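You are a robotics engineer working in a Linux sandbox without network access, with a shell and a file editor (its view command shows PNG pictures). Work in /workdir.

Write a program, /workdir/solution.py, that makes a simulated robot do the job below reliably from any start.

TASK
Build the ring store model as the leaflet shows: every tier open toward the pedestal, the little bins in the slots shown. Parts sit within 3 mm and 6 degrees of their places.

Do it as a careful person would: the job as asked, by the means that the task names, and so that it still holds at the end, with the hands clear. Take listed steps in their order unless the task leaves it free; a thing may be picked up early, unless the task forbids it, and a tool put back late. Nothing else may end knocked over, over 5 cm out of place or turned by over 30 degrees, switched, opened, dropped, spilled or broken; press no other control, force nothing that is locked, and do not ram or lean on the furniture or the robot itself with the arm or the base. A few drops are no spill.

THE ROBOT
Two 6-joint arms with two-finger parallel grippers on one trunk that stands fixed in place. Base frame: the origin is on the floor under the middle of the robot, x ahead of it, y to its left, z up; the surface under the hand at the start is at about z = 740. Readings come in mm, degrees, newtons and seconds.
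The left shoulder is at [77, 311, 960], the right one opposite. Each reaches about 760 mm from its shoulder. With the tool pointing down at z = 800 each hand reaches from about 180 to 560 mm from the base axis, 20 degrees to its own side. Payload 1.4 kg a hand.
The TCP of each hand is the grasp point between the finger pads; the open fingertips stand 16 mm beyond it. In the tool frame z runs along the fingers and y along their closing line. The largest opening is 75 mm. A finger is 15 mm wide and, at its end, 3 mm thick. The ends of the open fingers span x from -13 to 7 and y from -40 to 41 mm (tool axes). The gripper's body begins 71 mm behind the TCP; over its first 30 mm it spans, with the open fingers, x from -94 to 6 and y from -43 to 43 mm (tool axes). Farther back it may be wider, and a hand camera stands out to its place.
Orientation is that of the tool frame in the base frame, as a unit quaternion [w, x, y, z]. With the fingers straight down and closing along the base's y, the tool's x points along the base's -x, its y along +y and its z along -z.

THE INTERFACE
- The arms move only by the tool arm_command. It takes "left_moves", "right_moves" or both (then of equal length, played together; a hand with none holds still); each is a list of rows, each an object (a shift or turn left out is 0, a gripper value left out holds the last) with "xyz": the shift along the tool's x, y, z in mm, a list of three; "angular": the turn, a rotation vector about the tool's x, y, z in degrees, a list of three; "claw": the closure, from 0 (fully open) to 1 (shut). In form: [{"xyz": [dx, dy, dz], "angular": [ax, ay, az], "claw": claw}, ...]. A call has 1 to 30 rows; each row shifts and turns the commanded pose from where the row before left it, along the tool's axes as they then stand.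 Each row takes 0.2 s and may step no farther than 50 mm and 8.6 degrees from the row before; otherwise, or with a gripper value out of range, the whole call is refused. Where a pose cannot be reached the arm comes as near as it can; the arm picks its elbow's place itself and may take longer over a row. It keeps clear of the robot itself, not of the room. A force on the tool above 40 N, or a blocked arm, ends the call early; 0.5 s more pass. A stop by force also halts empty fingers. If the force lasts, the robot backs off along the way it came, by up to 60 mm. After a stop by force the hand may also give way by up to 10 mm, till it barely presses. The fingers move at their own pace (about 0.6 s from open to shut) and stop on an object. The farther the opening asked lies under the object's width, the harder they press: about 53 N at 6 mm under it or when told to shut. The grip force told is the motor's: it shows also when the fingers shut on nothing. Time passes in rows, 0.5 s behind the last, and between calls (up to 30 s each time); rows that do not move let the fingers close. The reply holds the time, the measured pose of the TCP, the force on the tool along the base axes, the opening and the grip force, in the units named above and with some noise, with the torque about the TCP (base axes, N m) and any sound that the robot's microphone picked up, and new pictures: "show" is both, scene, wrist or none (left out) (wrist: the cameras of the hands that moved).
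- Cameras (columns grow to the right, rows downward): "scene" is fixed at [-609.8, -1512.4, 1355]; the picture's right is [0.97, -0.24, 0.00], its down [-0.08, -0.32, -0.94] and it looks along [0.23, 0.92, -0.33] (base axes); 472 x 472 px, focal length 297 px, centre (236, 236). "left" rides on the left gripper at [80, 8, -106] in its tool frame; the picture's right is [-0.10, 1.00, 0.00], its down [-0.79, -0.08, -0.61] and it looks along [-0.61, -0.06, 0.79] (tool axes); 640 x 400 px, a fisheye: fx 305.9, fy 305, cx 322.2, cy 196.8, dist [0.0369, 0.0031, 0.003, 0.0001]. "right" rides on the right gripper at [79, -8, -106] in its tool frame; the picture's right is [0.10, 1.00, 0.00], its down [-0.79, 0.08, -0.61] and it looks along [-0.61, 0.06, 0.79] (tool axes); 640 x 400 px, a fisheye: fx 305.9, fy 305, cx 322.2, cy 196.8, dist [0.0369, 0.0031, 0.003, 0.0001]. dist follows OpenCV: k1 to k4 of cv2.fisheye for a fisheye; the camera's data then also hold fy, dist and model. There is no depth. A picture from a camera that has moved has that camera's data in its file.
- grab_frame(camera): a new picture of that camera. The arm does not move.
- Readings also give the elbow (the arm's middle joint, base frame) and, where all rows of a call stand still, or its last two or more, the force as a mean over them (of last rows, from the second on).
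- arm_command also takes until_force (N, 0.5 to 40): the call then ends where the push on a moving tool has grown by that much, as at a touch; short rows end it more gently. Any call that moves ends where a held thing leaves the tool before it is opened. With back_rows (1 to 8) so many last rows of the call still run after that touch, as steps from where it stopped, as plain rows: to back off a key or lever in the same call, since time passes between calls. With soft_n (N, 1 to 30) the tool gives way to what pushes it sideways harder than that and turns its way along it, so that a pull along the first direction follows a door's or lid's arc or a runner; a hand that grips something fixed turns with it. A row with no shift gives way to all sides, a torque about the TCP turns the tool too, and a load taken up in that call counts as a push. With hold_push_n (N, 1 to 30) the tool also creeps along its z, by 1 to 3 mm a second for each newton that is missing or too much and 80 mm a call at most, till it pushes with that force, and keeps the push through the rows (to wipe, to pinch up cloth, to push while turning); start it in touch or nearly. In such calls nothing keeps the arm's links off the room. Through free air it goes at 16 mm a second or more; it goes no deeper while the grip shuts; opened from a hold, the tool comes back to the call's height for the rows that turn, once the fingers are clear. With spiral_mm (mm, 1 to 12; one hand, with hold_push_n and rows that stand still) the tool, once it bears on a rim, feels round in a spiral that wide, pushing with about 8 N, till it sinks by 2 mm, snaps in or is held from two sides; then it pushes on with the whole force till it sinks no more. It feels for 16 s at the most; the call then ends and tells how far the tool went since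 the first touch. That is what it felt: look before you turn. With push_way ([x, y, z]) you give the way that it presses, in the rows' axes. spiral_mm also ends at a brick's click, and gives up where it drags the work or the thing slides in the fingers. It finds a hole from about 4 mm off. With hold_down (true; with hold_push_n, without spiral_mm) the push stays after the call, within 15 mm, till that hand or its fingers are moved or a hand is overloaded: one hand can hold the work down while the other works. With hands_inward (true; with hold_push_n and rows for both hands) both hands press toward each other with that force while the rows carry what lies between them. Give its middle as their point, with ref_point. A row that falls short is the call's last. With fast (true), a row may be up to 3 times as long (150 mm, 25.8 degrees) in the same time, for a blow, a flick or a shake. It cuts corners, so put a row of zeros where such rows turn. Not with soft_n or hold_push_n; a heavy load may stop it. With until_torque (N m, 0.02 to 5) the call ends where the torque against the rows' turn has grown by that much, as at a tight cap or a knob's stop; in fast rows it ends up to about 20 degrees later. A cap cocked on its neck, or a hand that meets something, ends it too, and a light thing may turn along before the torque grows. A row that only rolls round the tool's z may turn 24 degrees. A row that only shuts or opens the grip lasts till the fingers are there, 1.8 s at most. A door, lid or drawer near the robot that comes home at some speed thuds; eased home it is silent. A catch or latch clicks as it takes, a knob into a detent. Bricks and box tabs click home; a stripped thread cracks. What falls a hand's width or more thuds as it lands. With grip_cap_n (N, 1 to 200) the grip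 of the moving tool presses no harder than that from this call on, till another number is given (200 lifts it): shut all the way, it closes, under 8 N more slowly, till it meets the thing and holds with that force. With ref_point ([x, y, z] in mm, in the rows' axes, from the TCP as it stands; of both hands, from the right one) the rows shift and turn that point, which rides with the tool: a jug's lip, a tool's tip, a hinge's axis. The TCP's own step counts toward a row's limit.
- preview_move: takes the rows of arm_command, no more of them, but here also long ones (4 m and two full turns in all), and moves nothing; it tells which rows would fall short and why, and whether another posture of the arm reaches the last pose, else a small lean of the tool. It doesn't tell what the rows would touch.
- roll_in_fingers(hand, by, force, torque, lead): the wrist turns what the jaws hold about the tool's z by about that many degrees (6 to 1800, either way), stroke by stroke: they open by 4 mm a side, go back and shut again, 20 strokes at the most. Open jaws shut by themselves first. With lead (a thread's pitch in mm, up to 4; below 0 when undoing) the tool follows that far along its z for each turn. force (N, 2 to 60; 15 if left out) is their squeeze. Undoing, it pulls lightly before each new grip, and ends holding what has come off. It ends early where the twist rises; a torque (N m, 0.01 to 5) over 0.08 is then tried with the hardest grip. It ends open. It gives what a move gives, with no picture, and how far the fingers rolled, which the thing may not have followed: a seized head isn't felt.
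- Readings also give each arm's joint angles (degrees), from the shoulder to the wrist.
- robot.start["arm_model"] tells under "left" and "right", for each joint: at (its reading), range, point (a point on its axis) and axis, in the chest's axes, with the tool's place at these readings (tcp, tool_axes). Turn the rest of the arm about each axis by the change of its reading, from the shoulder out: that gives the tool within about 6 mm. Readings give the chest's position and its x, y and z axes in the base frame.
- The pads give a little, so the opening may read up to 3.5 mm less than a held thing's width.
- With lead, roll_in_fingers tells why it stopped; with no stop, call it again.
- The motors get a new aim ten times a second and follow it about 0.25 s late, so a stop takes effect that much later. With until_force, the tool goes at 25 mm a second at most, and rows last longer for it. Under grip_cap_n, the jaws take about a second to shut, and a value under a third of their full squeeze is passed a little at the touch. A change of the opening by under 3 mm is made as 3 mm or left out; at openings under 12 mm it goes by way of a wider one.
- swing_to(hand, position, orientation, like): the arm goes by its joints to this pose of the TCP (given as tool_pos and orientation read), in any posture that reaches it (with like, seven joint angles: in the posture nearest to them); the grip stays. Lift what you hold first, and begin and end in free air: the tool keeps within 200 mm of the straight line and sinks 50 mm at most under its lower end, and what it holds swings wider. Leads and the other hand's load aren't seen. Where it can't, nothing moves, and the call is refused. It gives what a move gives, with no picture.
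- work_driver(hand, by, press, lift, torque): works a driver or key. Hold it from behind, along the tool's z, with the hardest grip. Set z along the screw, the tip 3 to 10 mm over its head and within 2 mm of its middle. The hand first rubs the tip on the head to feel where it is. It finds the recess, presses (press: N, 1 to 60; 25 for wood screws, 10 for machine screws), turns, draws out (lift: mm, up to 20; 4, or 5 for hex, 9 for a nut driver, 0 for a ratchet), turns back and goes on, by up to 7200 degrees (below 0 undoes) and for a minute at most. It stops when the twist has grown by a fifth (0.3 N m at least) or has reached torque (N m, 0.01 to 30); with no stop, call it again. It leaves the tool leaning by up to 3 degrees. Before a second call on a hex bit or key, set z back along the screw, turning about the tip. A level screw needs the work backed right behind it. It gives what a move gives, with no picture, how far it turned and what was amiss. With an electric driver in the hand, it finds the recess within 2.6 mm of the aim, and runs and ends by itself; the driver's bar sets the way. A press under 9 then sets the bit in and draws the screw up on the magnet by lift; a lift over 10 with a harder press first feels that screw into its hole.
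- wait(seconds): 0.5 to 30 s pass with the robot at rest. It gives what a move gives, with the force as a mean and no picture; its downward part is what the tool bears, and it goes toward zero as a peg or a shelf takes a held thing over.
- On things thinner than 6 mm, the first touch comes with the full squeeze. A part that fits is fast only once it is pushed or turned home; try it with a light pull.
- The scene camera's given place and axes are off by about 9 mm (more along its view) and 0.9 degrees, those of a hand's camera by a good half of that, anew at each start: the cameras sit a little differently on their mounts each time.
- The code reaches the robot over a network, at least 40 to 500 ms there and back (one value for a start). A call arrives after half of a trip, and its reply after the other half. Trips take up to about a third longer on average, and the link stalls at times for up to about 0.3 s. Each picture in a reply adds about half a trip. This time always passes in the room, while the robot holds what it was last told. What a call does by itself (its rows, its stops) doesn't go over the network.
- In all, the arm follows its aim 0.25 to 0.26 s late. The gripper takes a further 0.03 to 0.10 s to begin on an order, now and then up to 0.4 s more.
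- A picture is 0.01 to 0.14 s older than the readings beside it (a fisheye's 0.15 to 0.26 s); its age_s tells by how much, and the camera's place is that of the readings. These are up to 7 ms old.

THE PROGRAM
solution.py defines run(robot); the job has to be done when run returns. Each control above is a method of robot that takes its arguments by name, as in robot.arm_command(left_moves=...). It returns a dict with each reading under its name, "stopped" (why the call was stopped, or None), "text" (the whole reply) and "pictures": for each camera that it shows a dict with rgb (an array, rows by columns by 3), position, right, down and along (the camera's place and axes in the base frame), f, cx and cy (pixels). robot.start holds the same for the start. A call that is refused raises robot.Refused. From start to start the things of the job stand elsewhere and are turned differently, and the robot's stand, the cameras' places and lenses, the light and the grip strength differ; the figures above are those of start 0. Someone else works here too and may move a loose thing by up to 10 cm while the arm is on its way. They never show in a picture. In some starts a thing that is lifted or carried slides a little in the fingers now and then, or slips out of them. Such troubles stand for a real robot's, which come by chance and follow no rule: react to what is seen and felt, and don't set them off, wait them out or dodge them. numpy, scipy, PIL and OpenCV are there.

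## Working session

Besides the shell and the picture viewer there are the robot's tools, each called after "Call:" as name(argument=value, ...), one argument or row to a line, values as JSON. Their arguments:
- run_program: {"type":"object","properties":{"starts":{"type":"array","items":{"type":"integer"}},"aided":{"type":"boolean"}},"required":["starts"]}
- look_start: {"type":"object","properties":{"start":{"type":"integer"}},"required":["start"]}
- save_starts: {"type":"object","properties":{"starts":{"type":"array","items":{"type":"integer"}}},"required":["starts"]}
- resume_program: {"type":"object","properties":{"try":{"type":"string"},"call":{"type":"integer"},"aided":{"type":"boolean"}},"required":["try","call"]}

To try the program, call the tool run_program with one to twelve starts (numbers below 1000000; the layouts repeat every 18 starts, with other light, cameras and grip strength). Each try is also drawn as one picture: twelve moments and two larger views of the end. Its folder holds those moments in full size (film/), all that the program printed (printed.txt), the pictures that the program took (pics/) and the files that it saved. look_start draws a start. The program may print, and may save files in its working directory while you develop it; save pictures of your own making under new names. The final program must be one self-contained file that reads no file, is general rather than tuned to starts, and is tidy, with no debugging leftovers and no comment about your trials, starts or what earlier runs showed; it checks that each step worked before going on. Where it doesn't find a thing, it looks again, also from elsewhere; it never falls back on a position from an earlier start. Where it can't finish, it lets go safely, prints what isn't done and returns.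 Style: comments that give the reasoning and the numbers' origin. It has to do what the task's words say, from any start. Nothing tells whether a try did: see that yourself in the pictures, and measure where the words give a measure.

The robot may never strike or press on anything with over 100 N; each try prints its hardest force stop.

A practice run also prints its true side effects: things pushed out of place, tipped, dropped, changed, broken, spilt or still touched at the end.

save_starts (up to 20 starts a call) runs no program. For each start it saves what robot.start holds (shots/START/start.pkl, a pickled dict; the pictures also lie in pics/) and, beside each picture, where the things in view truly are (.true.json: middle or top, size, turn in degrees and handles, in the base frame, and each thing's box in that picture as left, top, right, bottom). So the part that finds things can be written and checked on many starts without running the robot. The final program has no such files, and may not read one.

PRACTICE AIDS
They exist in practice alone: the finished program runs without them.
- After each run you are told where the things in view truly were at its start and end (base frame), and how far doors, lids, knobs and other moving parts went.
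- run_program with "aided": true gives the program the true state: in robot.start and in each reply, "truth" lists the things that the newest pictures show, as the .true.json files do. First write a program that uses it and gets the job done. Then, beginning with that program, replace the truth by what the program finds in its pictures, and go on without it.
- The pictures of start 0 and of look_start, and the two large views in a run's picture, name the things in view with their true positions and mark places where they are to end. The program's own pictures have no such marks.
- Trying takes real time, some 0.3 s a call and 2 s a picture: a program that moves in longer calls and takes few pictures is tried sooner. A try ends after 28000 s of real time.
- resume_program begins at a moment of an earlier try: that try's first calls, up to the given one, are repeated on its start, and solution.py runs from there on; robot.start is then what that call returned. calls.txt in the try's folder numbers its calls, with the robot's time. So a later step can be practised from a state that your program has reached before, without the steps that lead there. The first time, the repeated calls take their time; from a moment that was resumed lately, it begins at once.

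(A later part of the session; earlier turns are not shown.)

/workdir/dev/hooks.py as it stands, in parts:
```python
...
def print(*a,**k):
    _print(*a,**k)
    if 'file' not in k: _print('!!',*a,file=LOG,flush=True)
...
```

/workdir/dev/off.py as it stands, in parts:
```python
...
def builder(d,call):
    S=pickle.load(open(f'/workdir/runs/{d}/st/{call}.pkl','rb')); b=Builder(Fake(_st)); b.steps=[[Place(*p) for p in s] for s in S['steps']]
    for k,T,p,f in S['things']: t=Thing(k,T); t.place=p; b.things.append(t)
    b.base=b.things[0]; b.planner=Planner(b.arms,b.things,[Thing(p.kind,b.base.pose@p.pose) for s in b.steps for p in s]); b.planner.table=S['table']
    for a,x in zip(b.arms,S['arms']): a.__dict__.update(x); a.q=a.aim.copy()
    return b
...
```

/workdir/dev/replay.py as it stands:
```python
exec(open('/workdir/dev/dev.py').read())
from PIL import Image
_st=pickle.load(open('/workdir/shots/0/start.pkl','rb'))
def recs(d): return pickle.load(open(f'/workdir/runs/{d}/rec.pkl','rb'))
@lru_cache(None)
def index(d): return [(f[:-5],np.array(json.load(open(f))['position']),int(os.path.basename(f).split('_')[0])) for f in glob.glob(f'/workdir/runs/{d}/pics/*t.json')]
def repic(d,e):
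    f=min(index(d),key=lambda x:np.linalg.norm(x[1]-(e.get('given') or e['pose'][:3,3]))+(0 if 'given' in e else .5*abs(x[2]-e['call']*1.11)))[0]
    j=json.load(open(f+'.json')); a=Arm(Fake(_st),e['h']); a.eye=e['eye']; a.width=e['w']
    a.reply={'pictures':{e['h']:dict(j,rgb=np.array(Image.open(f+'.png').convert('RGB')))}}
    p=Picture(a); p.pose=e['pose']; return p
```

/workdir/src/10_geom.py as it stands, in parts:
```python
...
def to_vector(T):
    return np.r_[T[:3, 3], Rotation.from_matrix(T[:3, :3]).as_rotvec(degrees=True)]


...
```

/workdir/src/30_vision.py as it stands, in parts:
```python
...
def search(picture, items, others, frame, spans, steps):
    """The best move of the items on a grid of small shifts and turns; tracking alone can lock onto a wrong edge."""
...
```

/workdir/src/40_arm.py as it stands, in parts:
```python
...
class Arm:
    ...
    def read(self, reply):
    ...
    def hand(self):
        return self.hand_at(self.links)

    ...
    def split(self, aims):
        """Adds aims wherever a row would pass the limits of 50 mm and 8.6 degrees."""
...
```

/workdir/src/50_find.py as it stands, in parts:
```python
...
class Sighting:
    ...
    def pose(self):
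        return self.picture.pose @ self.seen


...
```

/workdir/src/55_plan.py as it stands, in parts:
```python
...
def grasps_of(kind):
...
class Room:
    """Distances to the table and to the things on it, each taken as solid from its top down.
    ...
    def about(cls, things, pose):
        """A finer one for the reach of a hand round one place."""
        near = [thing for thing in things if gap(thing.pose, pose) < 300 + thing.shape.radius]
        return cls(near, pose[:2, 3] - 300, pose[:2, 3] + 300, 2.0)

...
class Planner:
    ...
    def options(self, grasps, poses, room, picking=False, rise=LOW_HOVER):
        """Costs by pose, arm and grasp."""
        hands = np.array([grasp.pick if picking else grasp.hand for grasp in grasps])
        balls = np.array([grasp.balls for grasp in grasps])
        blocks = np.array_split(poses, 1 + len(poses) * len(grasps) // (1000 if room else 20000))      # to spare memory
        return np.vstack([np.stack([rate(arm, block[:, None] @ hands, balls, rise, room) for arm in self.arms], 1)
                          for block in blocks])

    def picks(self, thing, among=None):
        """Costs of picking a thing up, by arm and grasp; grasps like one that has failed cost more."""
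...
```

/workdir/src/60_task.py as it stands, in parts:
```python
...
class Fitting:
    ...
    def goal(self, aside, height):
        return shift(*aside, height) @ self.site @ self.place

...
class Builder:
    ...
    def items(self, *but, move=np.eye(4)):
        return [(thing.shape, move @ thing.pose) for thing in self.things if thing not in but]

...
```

```bash
cd /workdir && ls runs/050_start84/ runs/050_start84/film; cat dev/dev.py; cat dev/off.py | head -40; python - <<'EOF'
import glob,cv2,numpy as np
fs=sorted(glob.glob('/workdir/runs/050_start84/pics/*t.png'))
print(len(fs))
i=[k for k,f in enumerate(fs) if '487_' in f][0]
print([f.split('/')[-1] for f in fs[i-4:i+3]])
EOF
```

```text
runs/050_start84/:
calls.txt
film
film.png
log.txt
m
pics
printed.txt
rec.pkl
solution.py
st
trace.pkl

runs/050_start84/film:
00_0s.png
01_48s.png
02_124s.png
03_196s.png
04_284s.png
05_436s.png
06_608s.png
07_890s.png
08_1056s.png
09_1306s.png
10_1536s.png
11_1842s.png
import os; os.environ["OMP_NUM_THREADS"]=os.environ["OPENBLAS_NUM_THREADS"]="1"
import glob,pickle,json,sys,os,time
for _f in sorted(glob.glob('/workdir/src/[1-9]*.py')): exec(compile(open(_f).read(),_f,'exec'))
exec(open('/workdir/dev/draw.py').read())
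class Fake:
    def __init__(s,r): s.start=r
def truth(s):
    th={}
    for f in glob.glob(f'/workdir/shots/{s%18}/pics/*.true.json'):
        for t in json.load(open(f))['things']: th[(t['name'],tuple(t['centre']))]=t
    out=[]
    for t in th.values():
        k=t['name'].split()[1]; T=upright(*t['centre'][:2],PLATE_Z if k=='base' else TABLE_Z,t['yaw'])
        out.append((k,T@shift(0,5.5,0) if k=='tier' else T))
    return out
def loadsurvey(d):
    L=pickle.load(open(d+'/survey.pkl','rb')); st=pickle.load(open('/workdir/shots/0/start.pkl','rb')); arms={h:Arm(Fake(st),h) for h in SIDES}
    def pic(e):
        a=arms[e['h']]; a.q=e['q']; a.aim=e['q']+e['lag']; a.width=e['w']; a.reply={'pictures':{e['h']:e['pic']}}; return Picture(a)
    P=[pic(e) for e in L[2:]]
    for a in arms.values(): a.eyescore=calibrate_eye(a,[p for p in P if p.arm is a])
    return arms,P
SURV={int(d.split('start')[1]):d for d in sorted(glob.glob('/workdir/runs/*')) if os.path.exists(d+'/survey.pkl')}
def calibrated(s):
    arms,P=loadsurvey(SURV[s]); arms=list(arms.values()); S=[x for x in map(sight_base,P) if x]
    base=Thing('base',levelled(max(S,key=lambda x:x.count).pose,PLATE_Z),S); m=calibrate(arms,[base],P); return arms,P,base,m
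cv2.setNumThreads(1)
# offline planning from a saved state
exec(open('/workdir/dev/replay.py').read())
import resource
def builder(d,call):
    S=pickle.load(open(f'/workdir/runs/{d}/st/{call}.pkl','rb')); b=Builder(Fake(_st)); b.steps=[[Place(*p) for p in s] for s in S['steps']]
    for k,T,p,f in S['things']: t=Thing(k,T); t.place=p; b.things.append(t)
    b.base=b.things[0]; b.planner=Planner(b.arms,b.things,[Thing(p.kind,b.base.pose@p.pose) for s in b.steps for p in s]); b.planner.table=S['table']
    for a,x in zip(b.arms,S['arms']): a.__dict__.update(x); a.q=a.aim.copy()
    return b
def gname(arm,g):
    H=g.hand; return f"{arm.name[0].upper()}w{g.width}y{wrap(yaw_of(H@rot(1,180))):.0f}p{np.arcsin(-H[2,0])/RAD:.0f}{'' if np.allclose(H,g.pick) else 'S'}"
def show(m): return f"{m.thing.kind} {to_vector(m.thing.pose)[[0,1,5]].round()} {gname(m.arm,m.grasp)} cost {m.cost:.1f} -> {m.place or to_vector(m.goal)[[0,1,5]].round()}"
def mem(): return resource.getrusage(resource.RUSAGE_SELF).ru_maxrss//1024
230
['474_left.png', '477_left.png', '484_left.png', '485_left.png', '487_left.png', '488_left.png', '489_left.png']
```

View /workdir/runs/050_start84/m/414.jpg

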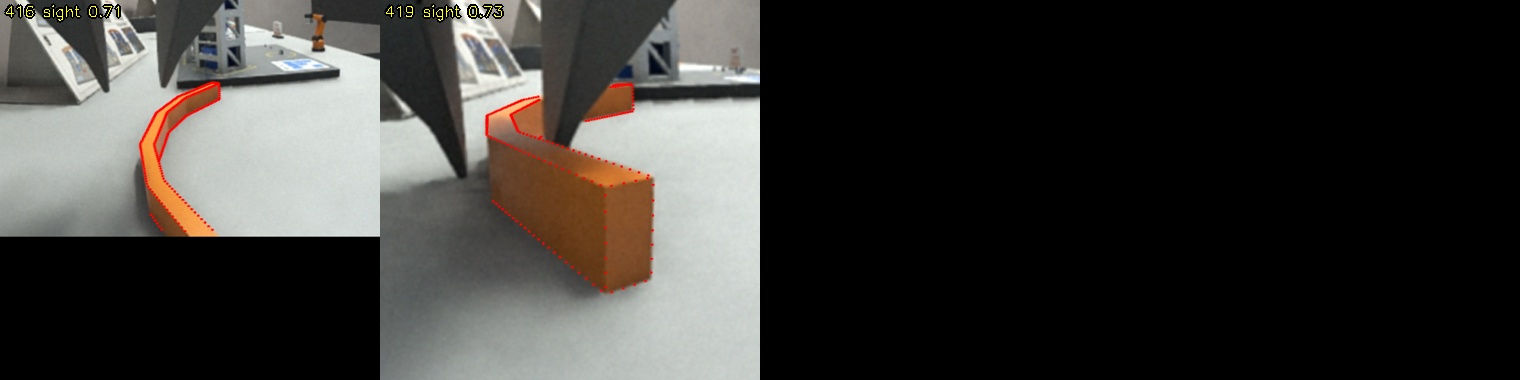

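```bash
cd /workdir && python - <<'EOF'
import glob,cv2,numpy as np
fs=[f'/workdir/runs/050_start84/pics/{n}_left.png' for n in (485,487,488,489,490,492)]
ims=[cv2.imread(f)[::-1,::-1].copy() for f in fs]
for im,f in zip(ims,fs): cv2.putText(im,f.split('/')[-1],(10,25),0,.8,(0,255,255),2)
cv2.imwrite('pics/a.png',np.vstack([np.hstack(ims[i:i+2]) for i in range(0,6,2)]))
EOF
```

```text
(no output)
```

View /workdir/pics/a.png

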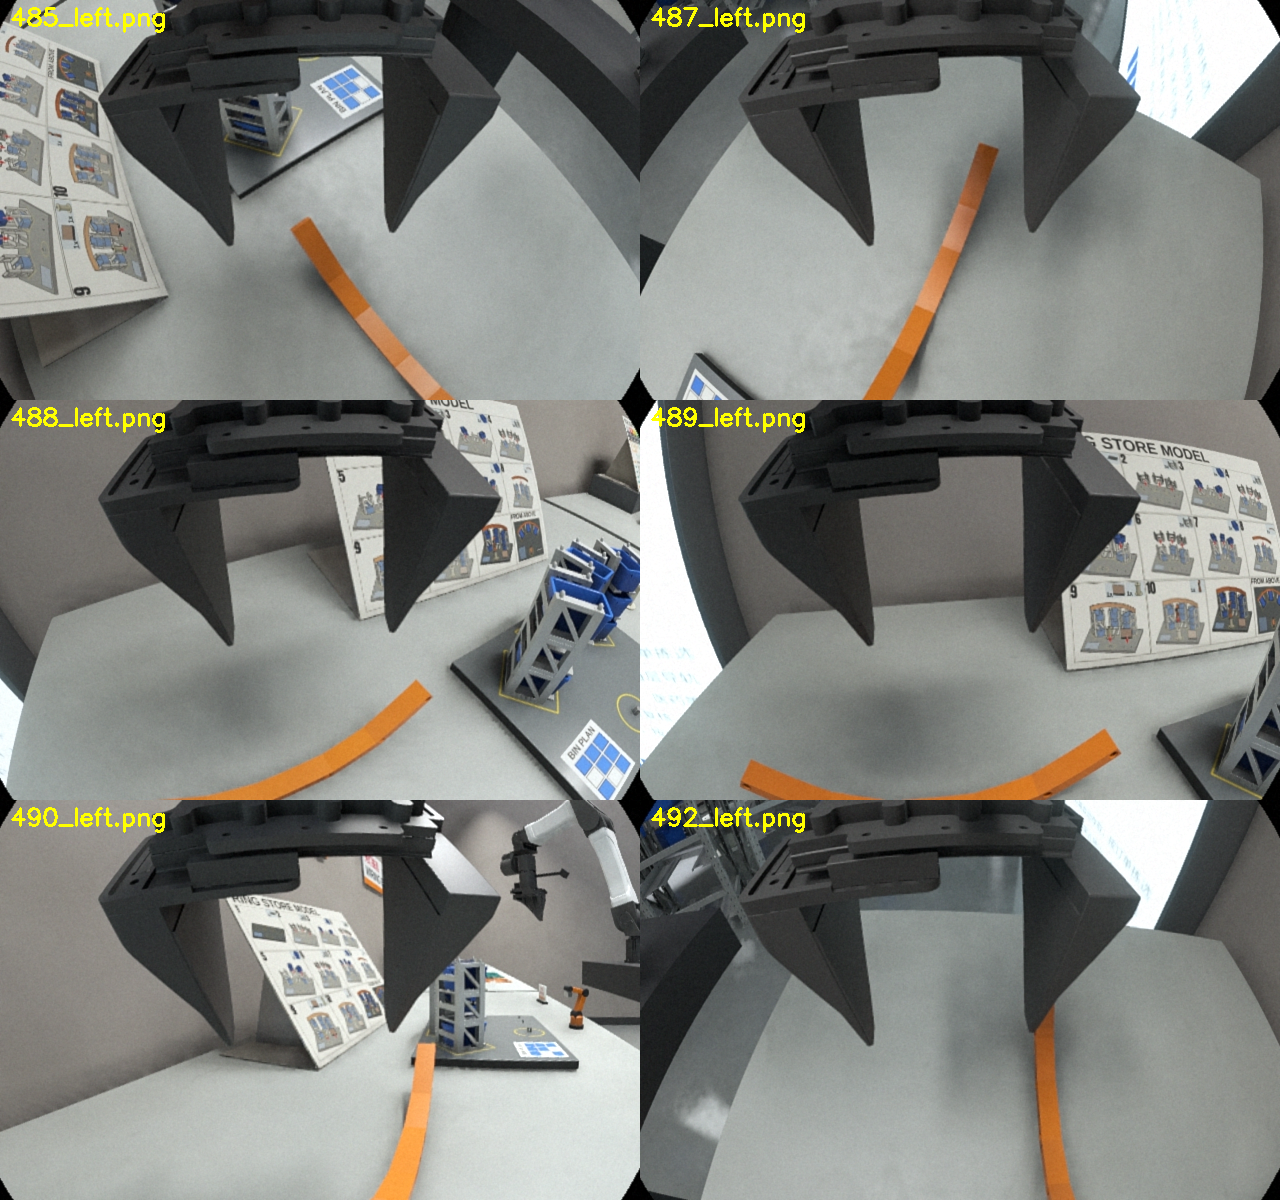

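```bash
cd /workdir && cat > dev/beam1.py <<'EOF'
exec(open('/workdir/dev/off.py').read())
import re
RUNS={}
for d in sorted(glob.glob('/workdir/runs/04[679]_*')+glob.glob('/workdir/runs/050_*')):
    m=re.search(r'== call (\d+) real \d+ beam',open(d+'/log.txt').read())
    RUNS[int(d.split('start')[1])%18]=(d.split('/')[-1],int(m[1]))
if __name__=='__main__':
  for L,(d,c) in sorted(RUNS.items()):
    b=builder(d,c); t=[t for t in b.things if t.part=='beam'][0]; G=grasps_of('beam'); goal=b.base.pose@b.steps[6][0].pose
    mid=np.array([abs(g.hand[0,3]+g.hand[0,2]*13)<8 for g in G]); skew=np.array([not np.allclose(g.hand,g.pick) for g in G])
    pitch=np.array([np.arcsin(-g.hand[2,0])/RAD for g in G])
    end=b.planner.options(G,goal[None],Room.about(b.things,goal))[0]; pk=b.planner.picks(t)
    def best(c,m):
        c=np.where(m,c,np.inf); return ' '.join(f"{'LR'[a]}{c[a].min():.1f}p{pitch[c[a].argmin()]:.0f}" if c[a].min()<np.inf else '-' for a in (0,1))
    print(L,d[4:],to_vector(t.pose)[[0,1,5]].round(),to_vector(goal)[[0,1,5]].round(),'| goal',best(end,mid&~skew&(pitch>5)),'| pick',best(pk,mid&~skew),'| skew',best(pk,mid&skew),'| off',best(pk,~mid),'| both',best(pk+end,mid&(pitch>5)))
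EOF
python dev/beam1.py
```

```text
0 start72 [609. 322. -93.] [578.  26. -90.] | goal - - | pick - - | skew L4.5p40 - | off L1.6p-10 - | both - -
1 start73 [640. 273. -91.] [583. -16. -91.] | goal - - | pick - - | skew L4.9p40 - | off L1.9p-20 - | both - -
2 start74 [600. 238.  64.] [ 407. -258. -180.] | goal - R0.0p10 | pick L1.2p-10 - | skew L4.5p40 - | off L1.6p35 - | both - -
3 start75 [596. 279. -90.] [542.   1. -89.] | goal L0.3p50 R0.7p50 | pick - - | skew L4.5p40 - | off L1.2p-10 - | both L5.5p45 -
4 start76 [545. 115. -89.] [ 532. -181.  -96.] | goal - R0.1p35 | pick L0.6p0 - | skew L4.5p40 R5.3p40 | off L0.7p10 R4.9p40 | both - R5.3p40
5 start77 [612. 125. 155.] [ 504. -175.  -89.] | goal - R0.2p35 | pick L1.0p30 - | skew L4.5p40 - | off L1.0p20 - | both - -
6 start78 [591. 285. -90.] [555.  -8. -77.] | goal L0.2p50 - | pick L6.0p10 - | skew L4.5p40 - | off L1.1p10 - | both L5.0p45 -
7 start79 [569. 274. -99.] [496. -15. -91.] | goal L0.2p40 R0.1p35 | pick L0.3p0 - | skew L4.5p40 - | off L0.7p0 - | both L4.5p40 -
8 start80 [553. 324. -94.] [524.  27. -90.] | goal L0.2p50 R0.3p50 | pick L0.2p0 - | skew L4.5p40 - | off L0.6p0 - | both L2.5p35 -
9 start81 [600. 306. -95.] [426. -13.  92.] | goal L0.0p20 R0.0p20 | pick - - | skew L4.5p40 - | off L1.0p-10 - | both L4.5p40 -
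10 start82 [643. 430. -89.] [487. -81. 176.] | goal L0.2p45 R0.0p20 | pick - - | skew L4.9p40 - | off L1.8p30 - | both L5.0p45 -
11 start83 [763. 263.  23.] [396. -91.  81.] | goal L0.1p30 R0.0p10 | pick - - | skew - - | off L5.3p45 - | both - -
12 start84 [588. 235. -94.] [560. -58. -90.] | goal - R0.7p50 | pick - - | skew L4.5p40 - | off L1.1p-10 - | both - -
13 start85 [542. 255. -95.] [480. -85. -93.] | goal L0.2p50 R0.0p20 | pick L0.2p0 - | skew L4.5p40 - | off L0.6p0 R4.8p40 | both L2.3p45 -
14 start68 [ 616.  393. -113.] [521.  -6. -97.] | goal L0.4p50 R0.2p40 | pick L1.3p-10 - | skew L4.5p40 - | off L1.0p20 - | both - -
15 start69 [607. 320. -89.] [542.  31. -91.] | goal L0.4p50 R0.7p50 | pick - - | skew L4.5p40 - | off L1.5p0 - | both L5.6p45 -
16 start70 [614. 183. 154.] [522. -88. -88.] | goal L1.0p50 R0.2p45 | pick L0.9p25 - | skew L4.5p40 - | off L1.0p20 - | both - -
17 start71 [674. 308. 167.] [389. 126.   2.] | goal L0.0p10 R0.1p40 | pick L1.3p35 - | skew L4.5p40 - | off L1.3p30 - | both - -
```

```bash
cd /workdir && awk '/^== call 446 /{f=1} f{print; n++} n>46{exit}' runs/050_start83/log.txt | cut -c1-150; echo ...; awk '/^== call 536 /{f=1} f{print; n++} n>22{exit}' runs/050_start83/log.txt | cut -c1-150; echo ...;  awk '/^== call 744 /{f=1} f{print; n++} /^== call 821/{exit}' runs/050_start83/log.txt | cut -c1-150 | (head -3; tail -9); echo; awk '/^== call 432 /{f=1} f{print; n++} /^== call 479/{exit}' runs/050_start82/log.txt | cut -c1-150
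```

```text
== call 446 real 872 sign [ 499. -401.  149.] Rw5y-180p45 cost 1.4 -> sign 
  sight 0.67 moved [ 1.2 -0.3 -2.3 -0.2]
  sight 0.59 moved [3.9 0.8 1.1 0.5]
  grip 0 4.5 13.1
  455 rel [-9.  -0.7 51.5 -0.1  1.3 -0.4] site [3.2 0.3 0.6] 0.56 load 0.66 [-0.3  0.2 -1.6] f [-10.  -2.  -1.]
  458 rel [-0.2  1.5  6.9  0.5 -0.3 -0.8] site [ 2.7 -0.8  0.8] 0.59 load 0.61 [-0.1  0.4  0. ] f [ 2. -1.  3.]
  459 rel [-0.3  1.4  5.7  0.6 -0.5 -0.7] site [ 2.7 -0.8  0.2] 0.60 load 0.60 [-0.1  0.1  0.1] f [-7. -3.  3.]
  460 rel [-2.3 -0.5  1.1  0.2  0.1 -0.1] site [ 2.2 -1.4  0.4] 0.58 load 0.58 [ 0.4 -0.9 -0.2] f [-4. -2.  4.]
  grip 25 24.6 0.1
  sits False [ 4.8 -0.9  0.3] [-4.7 -0.4 -1.  -0.3] site 0.58
  sight 0.75 moved [ 5.   1.4  1.2 -0.5]
  sight 0.08 moved [-0.  0.  0.  0.]
  grip 0 4.5 17.8
  469 rel [-5.6  0.6 52.4 -0.3  1.7 -0.2] site [4.4 0.6 0.2] 0.56 load 0.68 [-2.6 -0.4 -2.4] f [-0.  0.  3.]
  476 rel [ 0.8  4.9 11.   0.7 -0.3 -0.8] site [ 2.8 -0.8  0.8] 0.59 load 0.61 [ 0.2 -0.4  0.2] f [ 2. -1.  3.]
  478 rel [-1.9  2.8 13.1  0.7  0.1  0.2] site [ 3.3 -1.   0.4] 0.58 load 0.62 [-0.  -0.3  0.1] f [-1. -1.  2.]
  479 rel [-5.1 -0.7  0.9  0.4 -1.   0.5] site [ 2.4 -1.2  0.4] 0.59 load 0.56 [-1.7  1.6  0.8] f [ 1. -1.  5.]
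  482 rel [-1.6  0.7 10.   0.4  0.3 -0.5] site [ 2.3 -0.7  0.7] 0.58 load 0.61 [-0.2  0.2  0.1] f [-1. -2.  3.]
  483 rel [-0.2 -0.3  5.1  0.2 -0.1 -0.6] site [ 2.  -0.7  0.3] 0.58 load 0.61 [ 0.  -0.3  0.1] f [-7. -3.  4.]
  484 rel [-1.5  0.4  4.9  0.2  0.1 -0.4] site [ 1.6 -1.4  0.1] 0.56 load 0.60 [0.  0.1 0. ] f [-10.  -3.   5.]
  488 rel [-1.3  1.7 10.2  0.7  0.7  0. ] site [ 2.1 -0.7  0.7] 0.57 load 0.60 [ 0.1 -0.1 -0.1] f [ 1. -1.  2.]
  489 rel [-0.5  0.2  4.9  0.3  0.2  0.1] site [ 1.9 -0.8  0.3] 0.56 load 0.60 [-0.  -0.1  0.1] f [-4. -2.  4.]
  490 rel [-1.2  0.4  4.9  0.4  0.3  0.1] site [ 2.  -0.9  0.1] 0.56 load 0.61 [-0.2  0.3  0.1] f [-8. -3.  5.]
  494 rel [-2.8  2.8 10.   0.7  0.6  0. ] site [ 2.5 -0.5  0.6] 0.56 load 0.61 [ 0.2 -0.2 -0. ] f [ 1. -1.  2.]
  495 rel [-2.1  1.5  4.8  0.2  0.3 -0.1] site [ 1.7 -1.2  0.4] 0.55 load 0.61 [-0.2  0.3 -0.1] f [-4. -2.  4.]
  502 rel [-1.6  0.6 11.4  0.9  0.3  0.3] site [ 2.1 -0.7  0.6] 0.57 load 0.62 [ 0.2 -0.5  0.2] f [ 1. -1.  2.]
  503 rel [-0.9 -1.7  4.9  0.2  0.1 -0. ] site [ 1.8 -0.7  0.7] 0.57 load 0.60 [-0.1  0.2 -0. ] f [-7. -3.  5.]
  504 rel [-1.2 -1.5  4.8  0.3  0.1  0. ] site [ 1.7 -0.9  0.5] 0.57 load 0.61 [ 0.  -0.1 -0. ] f [-10.  -4.   6.]
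  508 rel [-2.2  3.1 13.6  0.6  0.7  0.1] site [ 2.9 -0.9  0.7] 0.58 load 0.62 [ 0.2 -0.4  0. ] f [-1. -0.  3.]
  509 rel [-0.7  1.   5.   0.1  0.2 -0.2] site [ 2.  -1.   0.4] 0.56 load 0.61 [-0.2  0.2  0. ] f [-4. -2.  6.]
  510 rel [-0.7  1.3  5.2  0.1  0.2 -0.2] site [ 1.9 -1.1  0.1] 0.57 load 0.61 [ 0.1 -0.3  0.1] f [-9. -4.  6.]
  513 rel [-3.2  1.1 10.   0.5  0.4 -0. ] site [ 2.3 -0.9  0.8] 0.57 load 0.60 [-0.   0.1 -0. ] f [ 1. -1.  2.]
  514 rel [-3.8 -0.5  0.2  0.3  0.3 -0. ] site [ 1.8 -1.   0.4] 0.58 load 0.57 [-0.1  0.3 -0.1] f [-4. -2.  4.]
  grip 25 24.6 0.1
  sits False [ 4.6 -0.7  0.4] [-4.5 -0.6 -0.8  0.4] site 0.56
  sight 0.53 moved [ 0. -0.  0.  0.]
!! Setback: a sign is not where it was.
  sight 0.70 moved [ 4.5  2.1  0.4 -1. ]
== call 521 real 986 sign [577. -26. -99.] Rw5y-180p40 cost 14.7 -> [380. 110. 165.] 
  sight 0.72 moved [-0.1 -1.   0.5  0.3]
  sight 0.66 moved [ 0.3 -2.4  0.1  0.5]
  grip 0 4.8 13.0
  grip 25 24.6 0.0
  sight 0.65 moved [-0.8 -0.9  2.  -0.6]
== call 536 real 1003 sign [379. 112. 164.] Rw5y-180p45 cost 1.4 -> sign 
  sight 0.83 moved [-0.1  0.5 -3.1  0.3]
  sight 0.73 moved [2.1 0.7 1.1 0.1]
...
== call 536 real 1003 sign [379. 112. 164.] Rw5y-180p45 cost 1.4 -> sign 
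  sight 0.83 moved [-0.1  0.5 -3.1  0.3]
  sight 0.73 moved [2.1 0.7 1.1 0.1]
  grip 0 4.5 18.8
  543 rel [ 2.5 -4.5 45.5 -2.5 -0.7 -0.8] site [3.4 0.5 0.7] 0.55 load 0.64 [ 0.1 -2.4 -1.3] f [-6. -2.  0.]
  549 rel [-2.9  3.8 11.8  0.7 -0.2 -0.4] site [ 3.  -1.   0.4] 0.57 load 0.61 [-1.5  1.4  0.3] f [-1. -1.  3.]
  552 rel [-2.4  1.7 10.8  0.6  0.4 -0.1] site [ 3.  -0.9  0.5] 0.59 load 0.61 [-0.3  0.5 -0. ] f [ 2. -1.  2.]
  553 rel [-5.2 -0.7  1.   0.5 -0.7  0.1] site [ 2.6 -1.   0.2] 0.59 load 0.59 [-1.7  1.6  0.8] f [-7. -3.  3.]
  556 rel [ 0.4  1.6  9.7  0.6 -0.1 -0.6] site [ 1.9 -0.8  0.7] 0.56 load 0.63 [ 0.1 -0.5  0.3] f [ 2. -1.  2.]
  562 rel [-3.7  2.6 11.5  0.7  0.7  0.6] site [ 3.5 -0.6  0.5] 0.56 load 0.62 [-0.1  0.2  0.1] f [-1. -1.  3.]
  566 rel [-1.7  3.2 13.8  1.   0.4  0.1] site [ 3.5 -0.5  0.3] 0.58 load 0.64 [ 0.1 -0.1 -0. ] f [ 1. -1.  2.]
  567 rel [ 0.2  0.8  5.2  0.2  0.  -0.5] site [ 2.2 -0.8  0.2] 0.55 load 0.62 [-0.  -0.1 -0. ] f [-5. -2.  5.]
  568 rel [-1.5  1.2  5.1  0.4  0.4 -0.3] site [ 2.3 -1.1  0. ] 0.57 load 0.62 [-0.1  0.1  0. ] f [-6. -3.  6.]
  573 rel [-1.3  2.3 10.4  0.6  0.3 -0.1] site [ 2.6 -0.9  0.6] 0.56 load 0.63 [-0.   0.1  0. ] f [ 2. -0.  1.]
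  574 rel [-0.6  1.6  5.4  0.5  0.1 -0.1] site [ 2.5 -1.  -0. ] 0.58 load 0.62 [ 0.1 -0.2 -0.1] f [-9. -3.  4.]
  575 rel [-1.1  1.8  5.2  0.5  0.2 -0. ] site [ 2.5 -1.3 -0. ] 0.56 load 0.61 [-0.   0.1 -0. ] f [-8. -4.  6.]
  578 rel [-3.   2.6 10.2  0.6  0.5  0.1] site [ 3.1 -0.6  0.6] 0.56 load 0.64 [-0.1  0.1  0. ] f [ 2. -1.  2.]
  579 rel [-1.8  1.3  5.2  0.4  0.1 -0. ] site [ 2.1 -0.9  0.1] 0.57 load 0.62 [-0.1  0.1 -0. ] f [-7. -3.  4.]
  580 rel [-4.9 -0.7  0.4  0.1  0.5  0.7] site [ 2.9 -1.2 -0.2] 0.58 load 0.61 [ 0.1 -0.2 -0.2] f [-7. -3.  4.]
  583 rel [-2.1  1.3 11.5  0.7  0.3 -0.2] site [ 2.8 -0.7  0.4] 0.57 load 0.63 [-0.1  0.2  0.2] f [-0. -1.  3.]
  584 rel [-1.6 -0.4  5.2  0.2  0.1 -0.1] site [ 3.  -1.1  0.1] 0.55 load 0.63 [ 0.  -0.  -0.2] f [-1. -1.  4.]
  585 rel [-4.4 -0.7  0.5  0.3  0.5  0.4] site [ 2.8 -1.2  0.1] 0.58 load 0.58 [ 0.1 -0.5  0.1] f [-3. -2.  5.]
  589 rel [-1.7  2.3 10.1  0.6  0.2 -0.3] site [ 2.7 -0.9  0.4] 0.56 load 0.64 [-0.1  0.3  0.1] f [ 1. -1.  2.]
...
== call 744 real 1348 sign [412. 110. 165.] Rw5y0p-30 cost 2.7 -> sign 
  sight 0.86 moved [-2.5 -0.6  0.5 -0. ]
  sight 0.77 moved [ 1.8 -0.3 -1.9  0.3]

== call 432 real 807 pedestal [ 736. -301.   -1.] Rw31y0p50 cost 1.9 -> pedestal 
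  sight -0.02 moved [ 0. -0.  0.  0.]
!! Setback: a pedestal is not where it was.
   cand pedestal [ 735. -302.  740.   -0.] 0.60 n4 0s
   cand pedestal on its back [ 705. -171.  740. -130.] 0.04 n1 1s
   cand pedestal [ 735. -302.  740.   -0.] 0.61 n4 0s
 seek pedestal 442 -> ('pedestal', array([ 735., -302.,  740.,   -0.]), 0.61)
== call 442 real 826 pedestal [ 735. -302.   -0.] Rw31y0p50 cost 3.3 -> pedestal 
  sight 0.04 moved [0. 0. 0. 0.]
!! Setback: a pedestal is not where it was.
   cand pedestal [ 735. -303.  740.   -0.] 0.61 n4 0s
   cand pedestal on its back [ 748. -305.  740.  -80.] 0.17 n4 0s
   cand pedestal [ 735. -303.  740.   -0.] 0.60 n4 0s
 seek pedestal 451 -> ('pedestal', array([ 735., -303.,  740.,   -0.]), 0.6)
== call 451 real 841 pedestal [ 735. -303.   -0.] Rw31y0p50 cost 4.8 -> pedestal 
  sight 0.02 moved [-0.  0.  0.  0.]
!! Setback: a pedestal is not where it was.
   cand pedestal [ 734. -299.  740.   -0.] 0.61 n4 0s
   cand pedestal [ 734. -301.  740.   -0.] 0.60 n4 1s
   cand pedestal on its back [ 749. -306.  740.  -81.] 0.21 n4 1s
 seek pedestal 460 -> ('pedestal', array([ 734., -301.,  740.,   -0.]), 0.6)
== call 460 real 856 pedestal [ 734. -301.   -0.] Rw31y15p50 cost 3.3 -> pedestal 
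  sight 0.46 moved [-2.2 -0.7 -2.8  0. ]
  sight 0.61 moved [-0.5  0.6  0.3 -0. ]
  grip 0 30.0 13.7
  469 rel [-2.7 -2.  51.2 -1.1  1.1  0.8] site [-2.7  0.1  0.4] 0.56 load 0.64 [-2.  -0.7 -0. ] f [1. 0. 3.]
  473 rel [ 3.8  3.6 14.3  0.6 -1.   0.1] site [-5.1 -1.5 -0.6] 0.59 load 0.60 [-0.   0.1 -0.2] f [ 1. -0.  3.]
  475 rel [ 1.   1.5 14.1  0.7 -0.1 -0.1] site [-5.1 -1.7 -0.5] 0.57 load 0.63 [ 0.  -0.1  0.1] f [ 1. -1.  2.]
  476 rel [ 0.8 -0.3  0.3  0.4 -0.5 -0.4] site [-5.5 -0.9 -0.8] 0.56 load 0.72 [ 0.1  0.  -0.6] f [-2. -3.  3.]
  grip 51 51.0 0.0
  sits True [ 0.2 -0.1  0.5] [ 0.2 -0.  -0.2 -0. ] site 0.57
== call 479 real 882 figure [ 660. -160.   -5.] Rw48y0p45 cost 3.6 -> [380. 200.  45.] 
```

```bash
cd /workdir && awk '/^== call 744 /{f=1} f{print; n++} /^== call 821/{exit}' runs/050_start83/log.txt | cut -c1-130 | grep -v "^  [0-9]* rel .*\] site" ; awk '/^== call 744 /{f=1} f{print; n++} /^== call 821/{exit}' runs/050_start83/log.txt | cut -c1-130 | grep " rel " | awk '{print}' | tail -12; cat dev/replay.py; cat dev/draw.py
```

```text
== call 744 real 1348 sign [412. 110. 165.] Rw5y0p-30 cost 2.7 -> sign 
  sight 0.86 moved [-2.5 -0.6  0.5 -0. ]
  sight 0.77 moved [ 1.8 -0.3 -1.9  0.3]
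  grip 0 4.5 13.7
  grip 25 24.6 0.0
  sits True [ 1.  -1.6  0.9] [-0.8 -0.  -1.7  0.7] site 0.66
== call 821 real 1516 pedestal [ 378. -542.    0.] Rw31y-120p25 cost 0.1 -> pedestal 
  796 rel [-0.5  2.9  9.5  0.5 -0.7  0.2] site [ 0.9 -3.5  0.9] 0.66 load 0.81 [ 0.2 -0.2 -0.9] f [-1. -2.  5.]
  800 rel [-3.2  1.2 10.2  0.7  1.3 -0. ] site [ 0.8 -3.2  1.5] 0.65 load 0.79 [-0.2 -0.   1. ] f [ 1. -1.  3.]
  801 rel [-3.7  1.2  9.9  0.6  1.6 -0.2] site [ 0.9 -3.3  1.1] 0.67 load 0.78 [-0.   0.1  0.2] f [-8. -2.  6.]
  805 rel [ 0.1  1.2  8.3  0.3  0.3 -0.1] site [ 1.2 -3.1  1.4] 0.67 load 0.81 [-0.2  0.8  0.2] f [ 2. -1.  3.]
  806 rel [-0.   1.1  8.2  0.2  0.8 -0.1] site [ 1.2 -3.2  0.9] 0.66 load 0.82 [ 0.1 -0.4  0.5] f [-6. -3.  6.]
  807 rel [-1.   0.1  5.9 -0.1  2.2 -0.1] site [ 1.  -3.4  0.8] 0.66 load 0.85 [-0.4  0.5  1.3] f [-9. -3.  6.]
  811 rel [-1.1  2.7 10.5  0.8 -0.3 -0.1] site [ 1.1 -3.   1.6] 0.66 load 0.85 [-0.   0.1 -0.8] f [-0. -1.  3.]
  812 rel [-1.   0.7  5.2  0.  -0.4 -0.1] site [ 0.6 -3.2  1.4] 0.66 load 0.85 [-0.   0.3  0. ] f [-8. -4.  5.]
  813 rel [-0.9  0.5  5.  -0.3 -0.2 -0.2] site [ 0.6 -3.4  0.9] 0.65 load 0.87 [-0.  -0.1  0.1] f [-10.  -4.   8.]
  816 rel [-1.4  0.3 10.6  0.6  0.5  0.1] site [ 1.  -3.1  1.7] 0.66 load 0.86 [ 0.  -0.2  0.1] f [ 0. -1.  3.]
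  817 rel [-1.  -0.7  5.2  0.1  0.3 -0.3] site [ 1.1 -3.   1.1] 0.66 load 0.86 [ 0.1  0.1 -0.1] f [-5. -2.  5.]
  818 rel [-0.5 -0.3  1.2 -0.   0.4 -0.4] site [ 1.  -2.9  1.2] 0.65 load 0.87 [-0.3  0.5  0.1] f [-6. -3.  5.]
exec(open('/workdir/dev/dev.py').read())
from PIL import Image
_st=pickle.load(open('/workdir/shots/0/start.pkl','rb'))
def recs(d): return pickle.load(open(f'/workdir/runs/{d}/rec.pkl','rb'))
@lru_cache(None)
def index(d): return [(f[:-5],np.array(json.load(open(f))['position']),int(os.path.basename(f).split('_')[0])) for f in glob.glob(f'/workdir/runs/{d}/pics/*t.json')]
def repic(d,e):
    f=min(index(d),key=lambda x:np.linalg.norm(x[1]-(e.get('given') or e['pose'][:3,3]))+(0 if 'given' in e else .5*abs(x[2]-e['call']*1.11)))[0]
    j=json.load(open(f+'.json')); a=Arm(Fake(_st),e['h']); a.eye=e['eye']; a.width=e['w']
    a.reply={'pictures':{e['h']:dict(j,rgb=np.array(Image.open(f+'.png').convert('RGB')))}}
    p=Picture(a); p.pose=e['pose']; return p
np.set_printoptions(precision=2,suppress=True,linewidth=170)
def draw(pic,groups,crop=None,size=None,k=2,gain=True):
    """groups: list of (items, others); flipped upright"""
    if crop is None: crop=(0,0,640,400)
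    if isinstance(crop,str):
        a=np.vstack([pic.project(apply(T,sh.corners)) for sh,T in groups[0][0]]); c=(a.min(0)+a.max(0))/2; h=int((a.max(0)-a.min(0)).max()/2*float(crop)+8); crop=(int(c[0])-h,int(c[1])-h,int(c[0])+h,int(c[1])+h)
    if size: k=size/(crop[2]-crop[0])
    w,h=int(round((crop[2]-crop[0])*k)),int(round((crop[3]-crop[1])*k))
    M=np.array([[-k,0,k*crop[2]],[0,-k,k*crop[3]]],float)
    im=cv2.warpAffine(pic.rgb[...,::-1].copy(),M,(w,h),flags=cv2.INTER_CUBIC)
    im=np.clip(im*(235/max(np.percentile(im,99),1) if gain else 1),0,255).astype(np.uint8)
    for j,(items,others) in enumerate(groups):
        if not items: continue
        for p in Edges(pic,items,others).pixels@M[:,:2].T+M[:,2]: cv2.circle(im,(int(p[0]*16),int(p[1]*16)),10,[(0,0,255),(0,200,0),(255,0,255),(0,255,255)][j%4],-1,cv2.LINE_AA,4)
    return im
def label(im,t):
    cv2.putText(im,t,(4,16),0,.5,(0,0,0),3); cv2.putText(im,t,(4,16),0,.5,(0,255,255),1); return im
def mosaic(ims,cols,name='/workdir/pics/a.png'):
    ims=list(ims)
    while len(ims)%cols: ims.append(np.zeros_like(ims[0]))
    cv2.imwrite(name,np.vstack([np.hstack(ims[i:i+cols]) for i in range(0,len(ims),cols)]))
```

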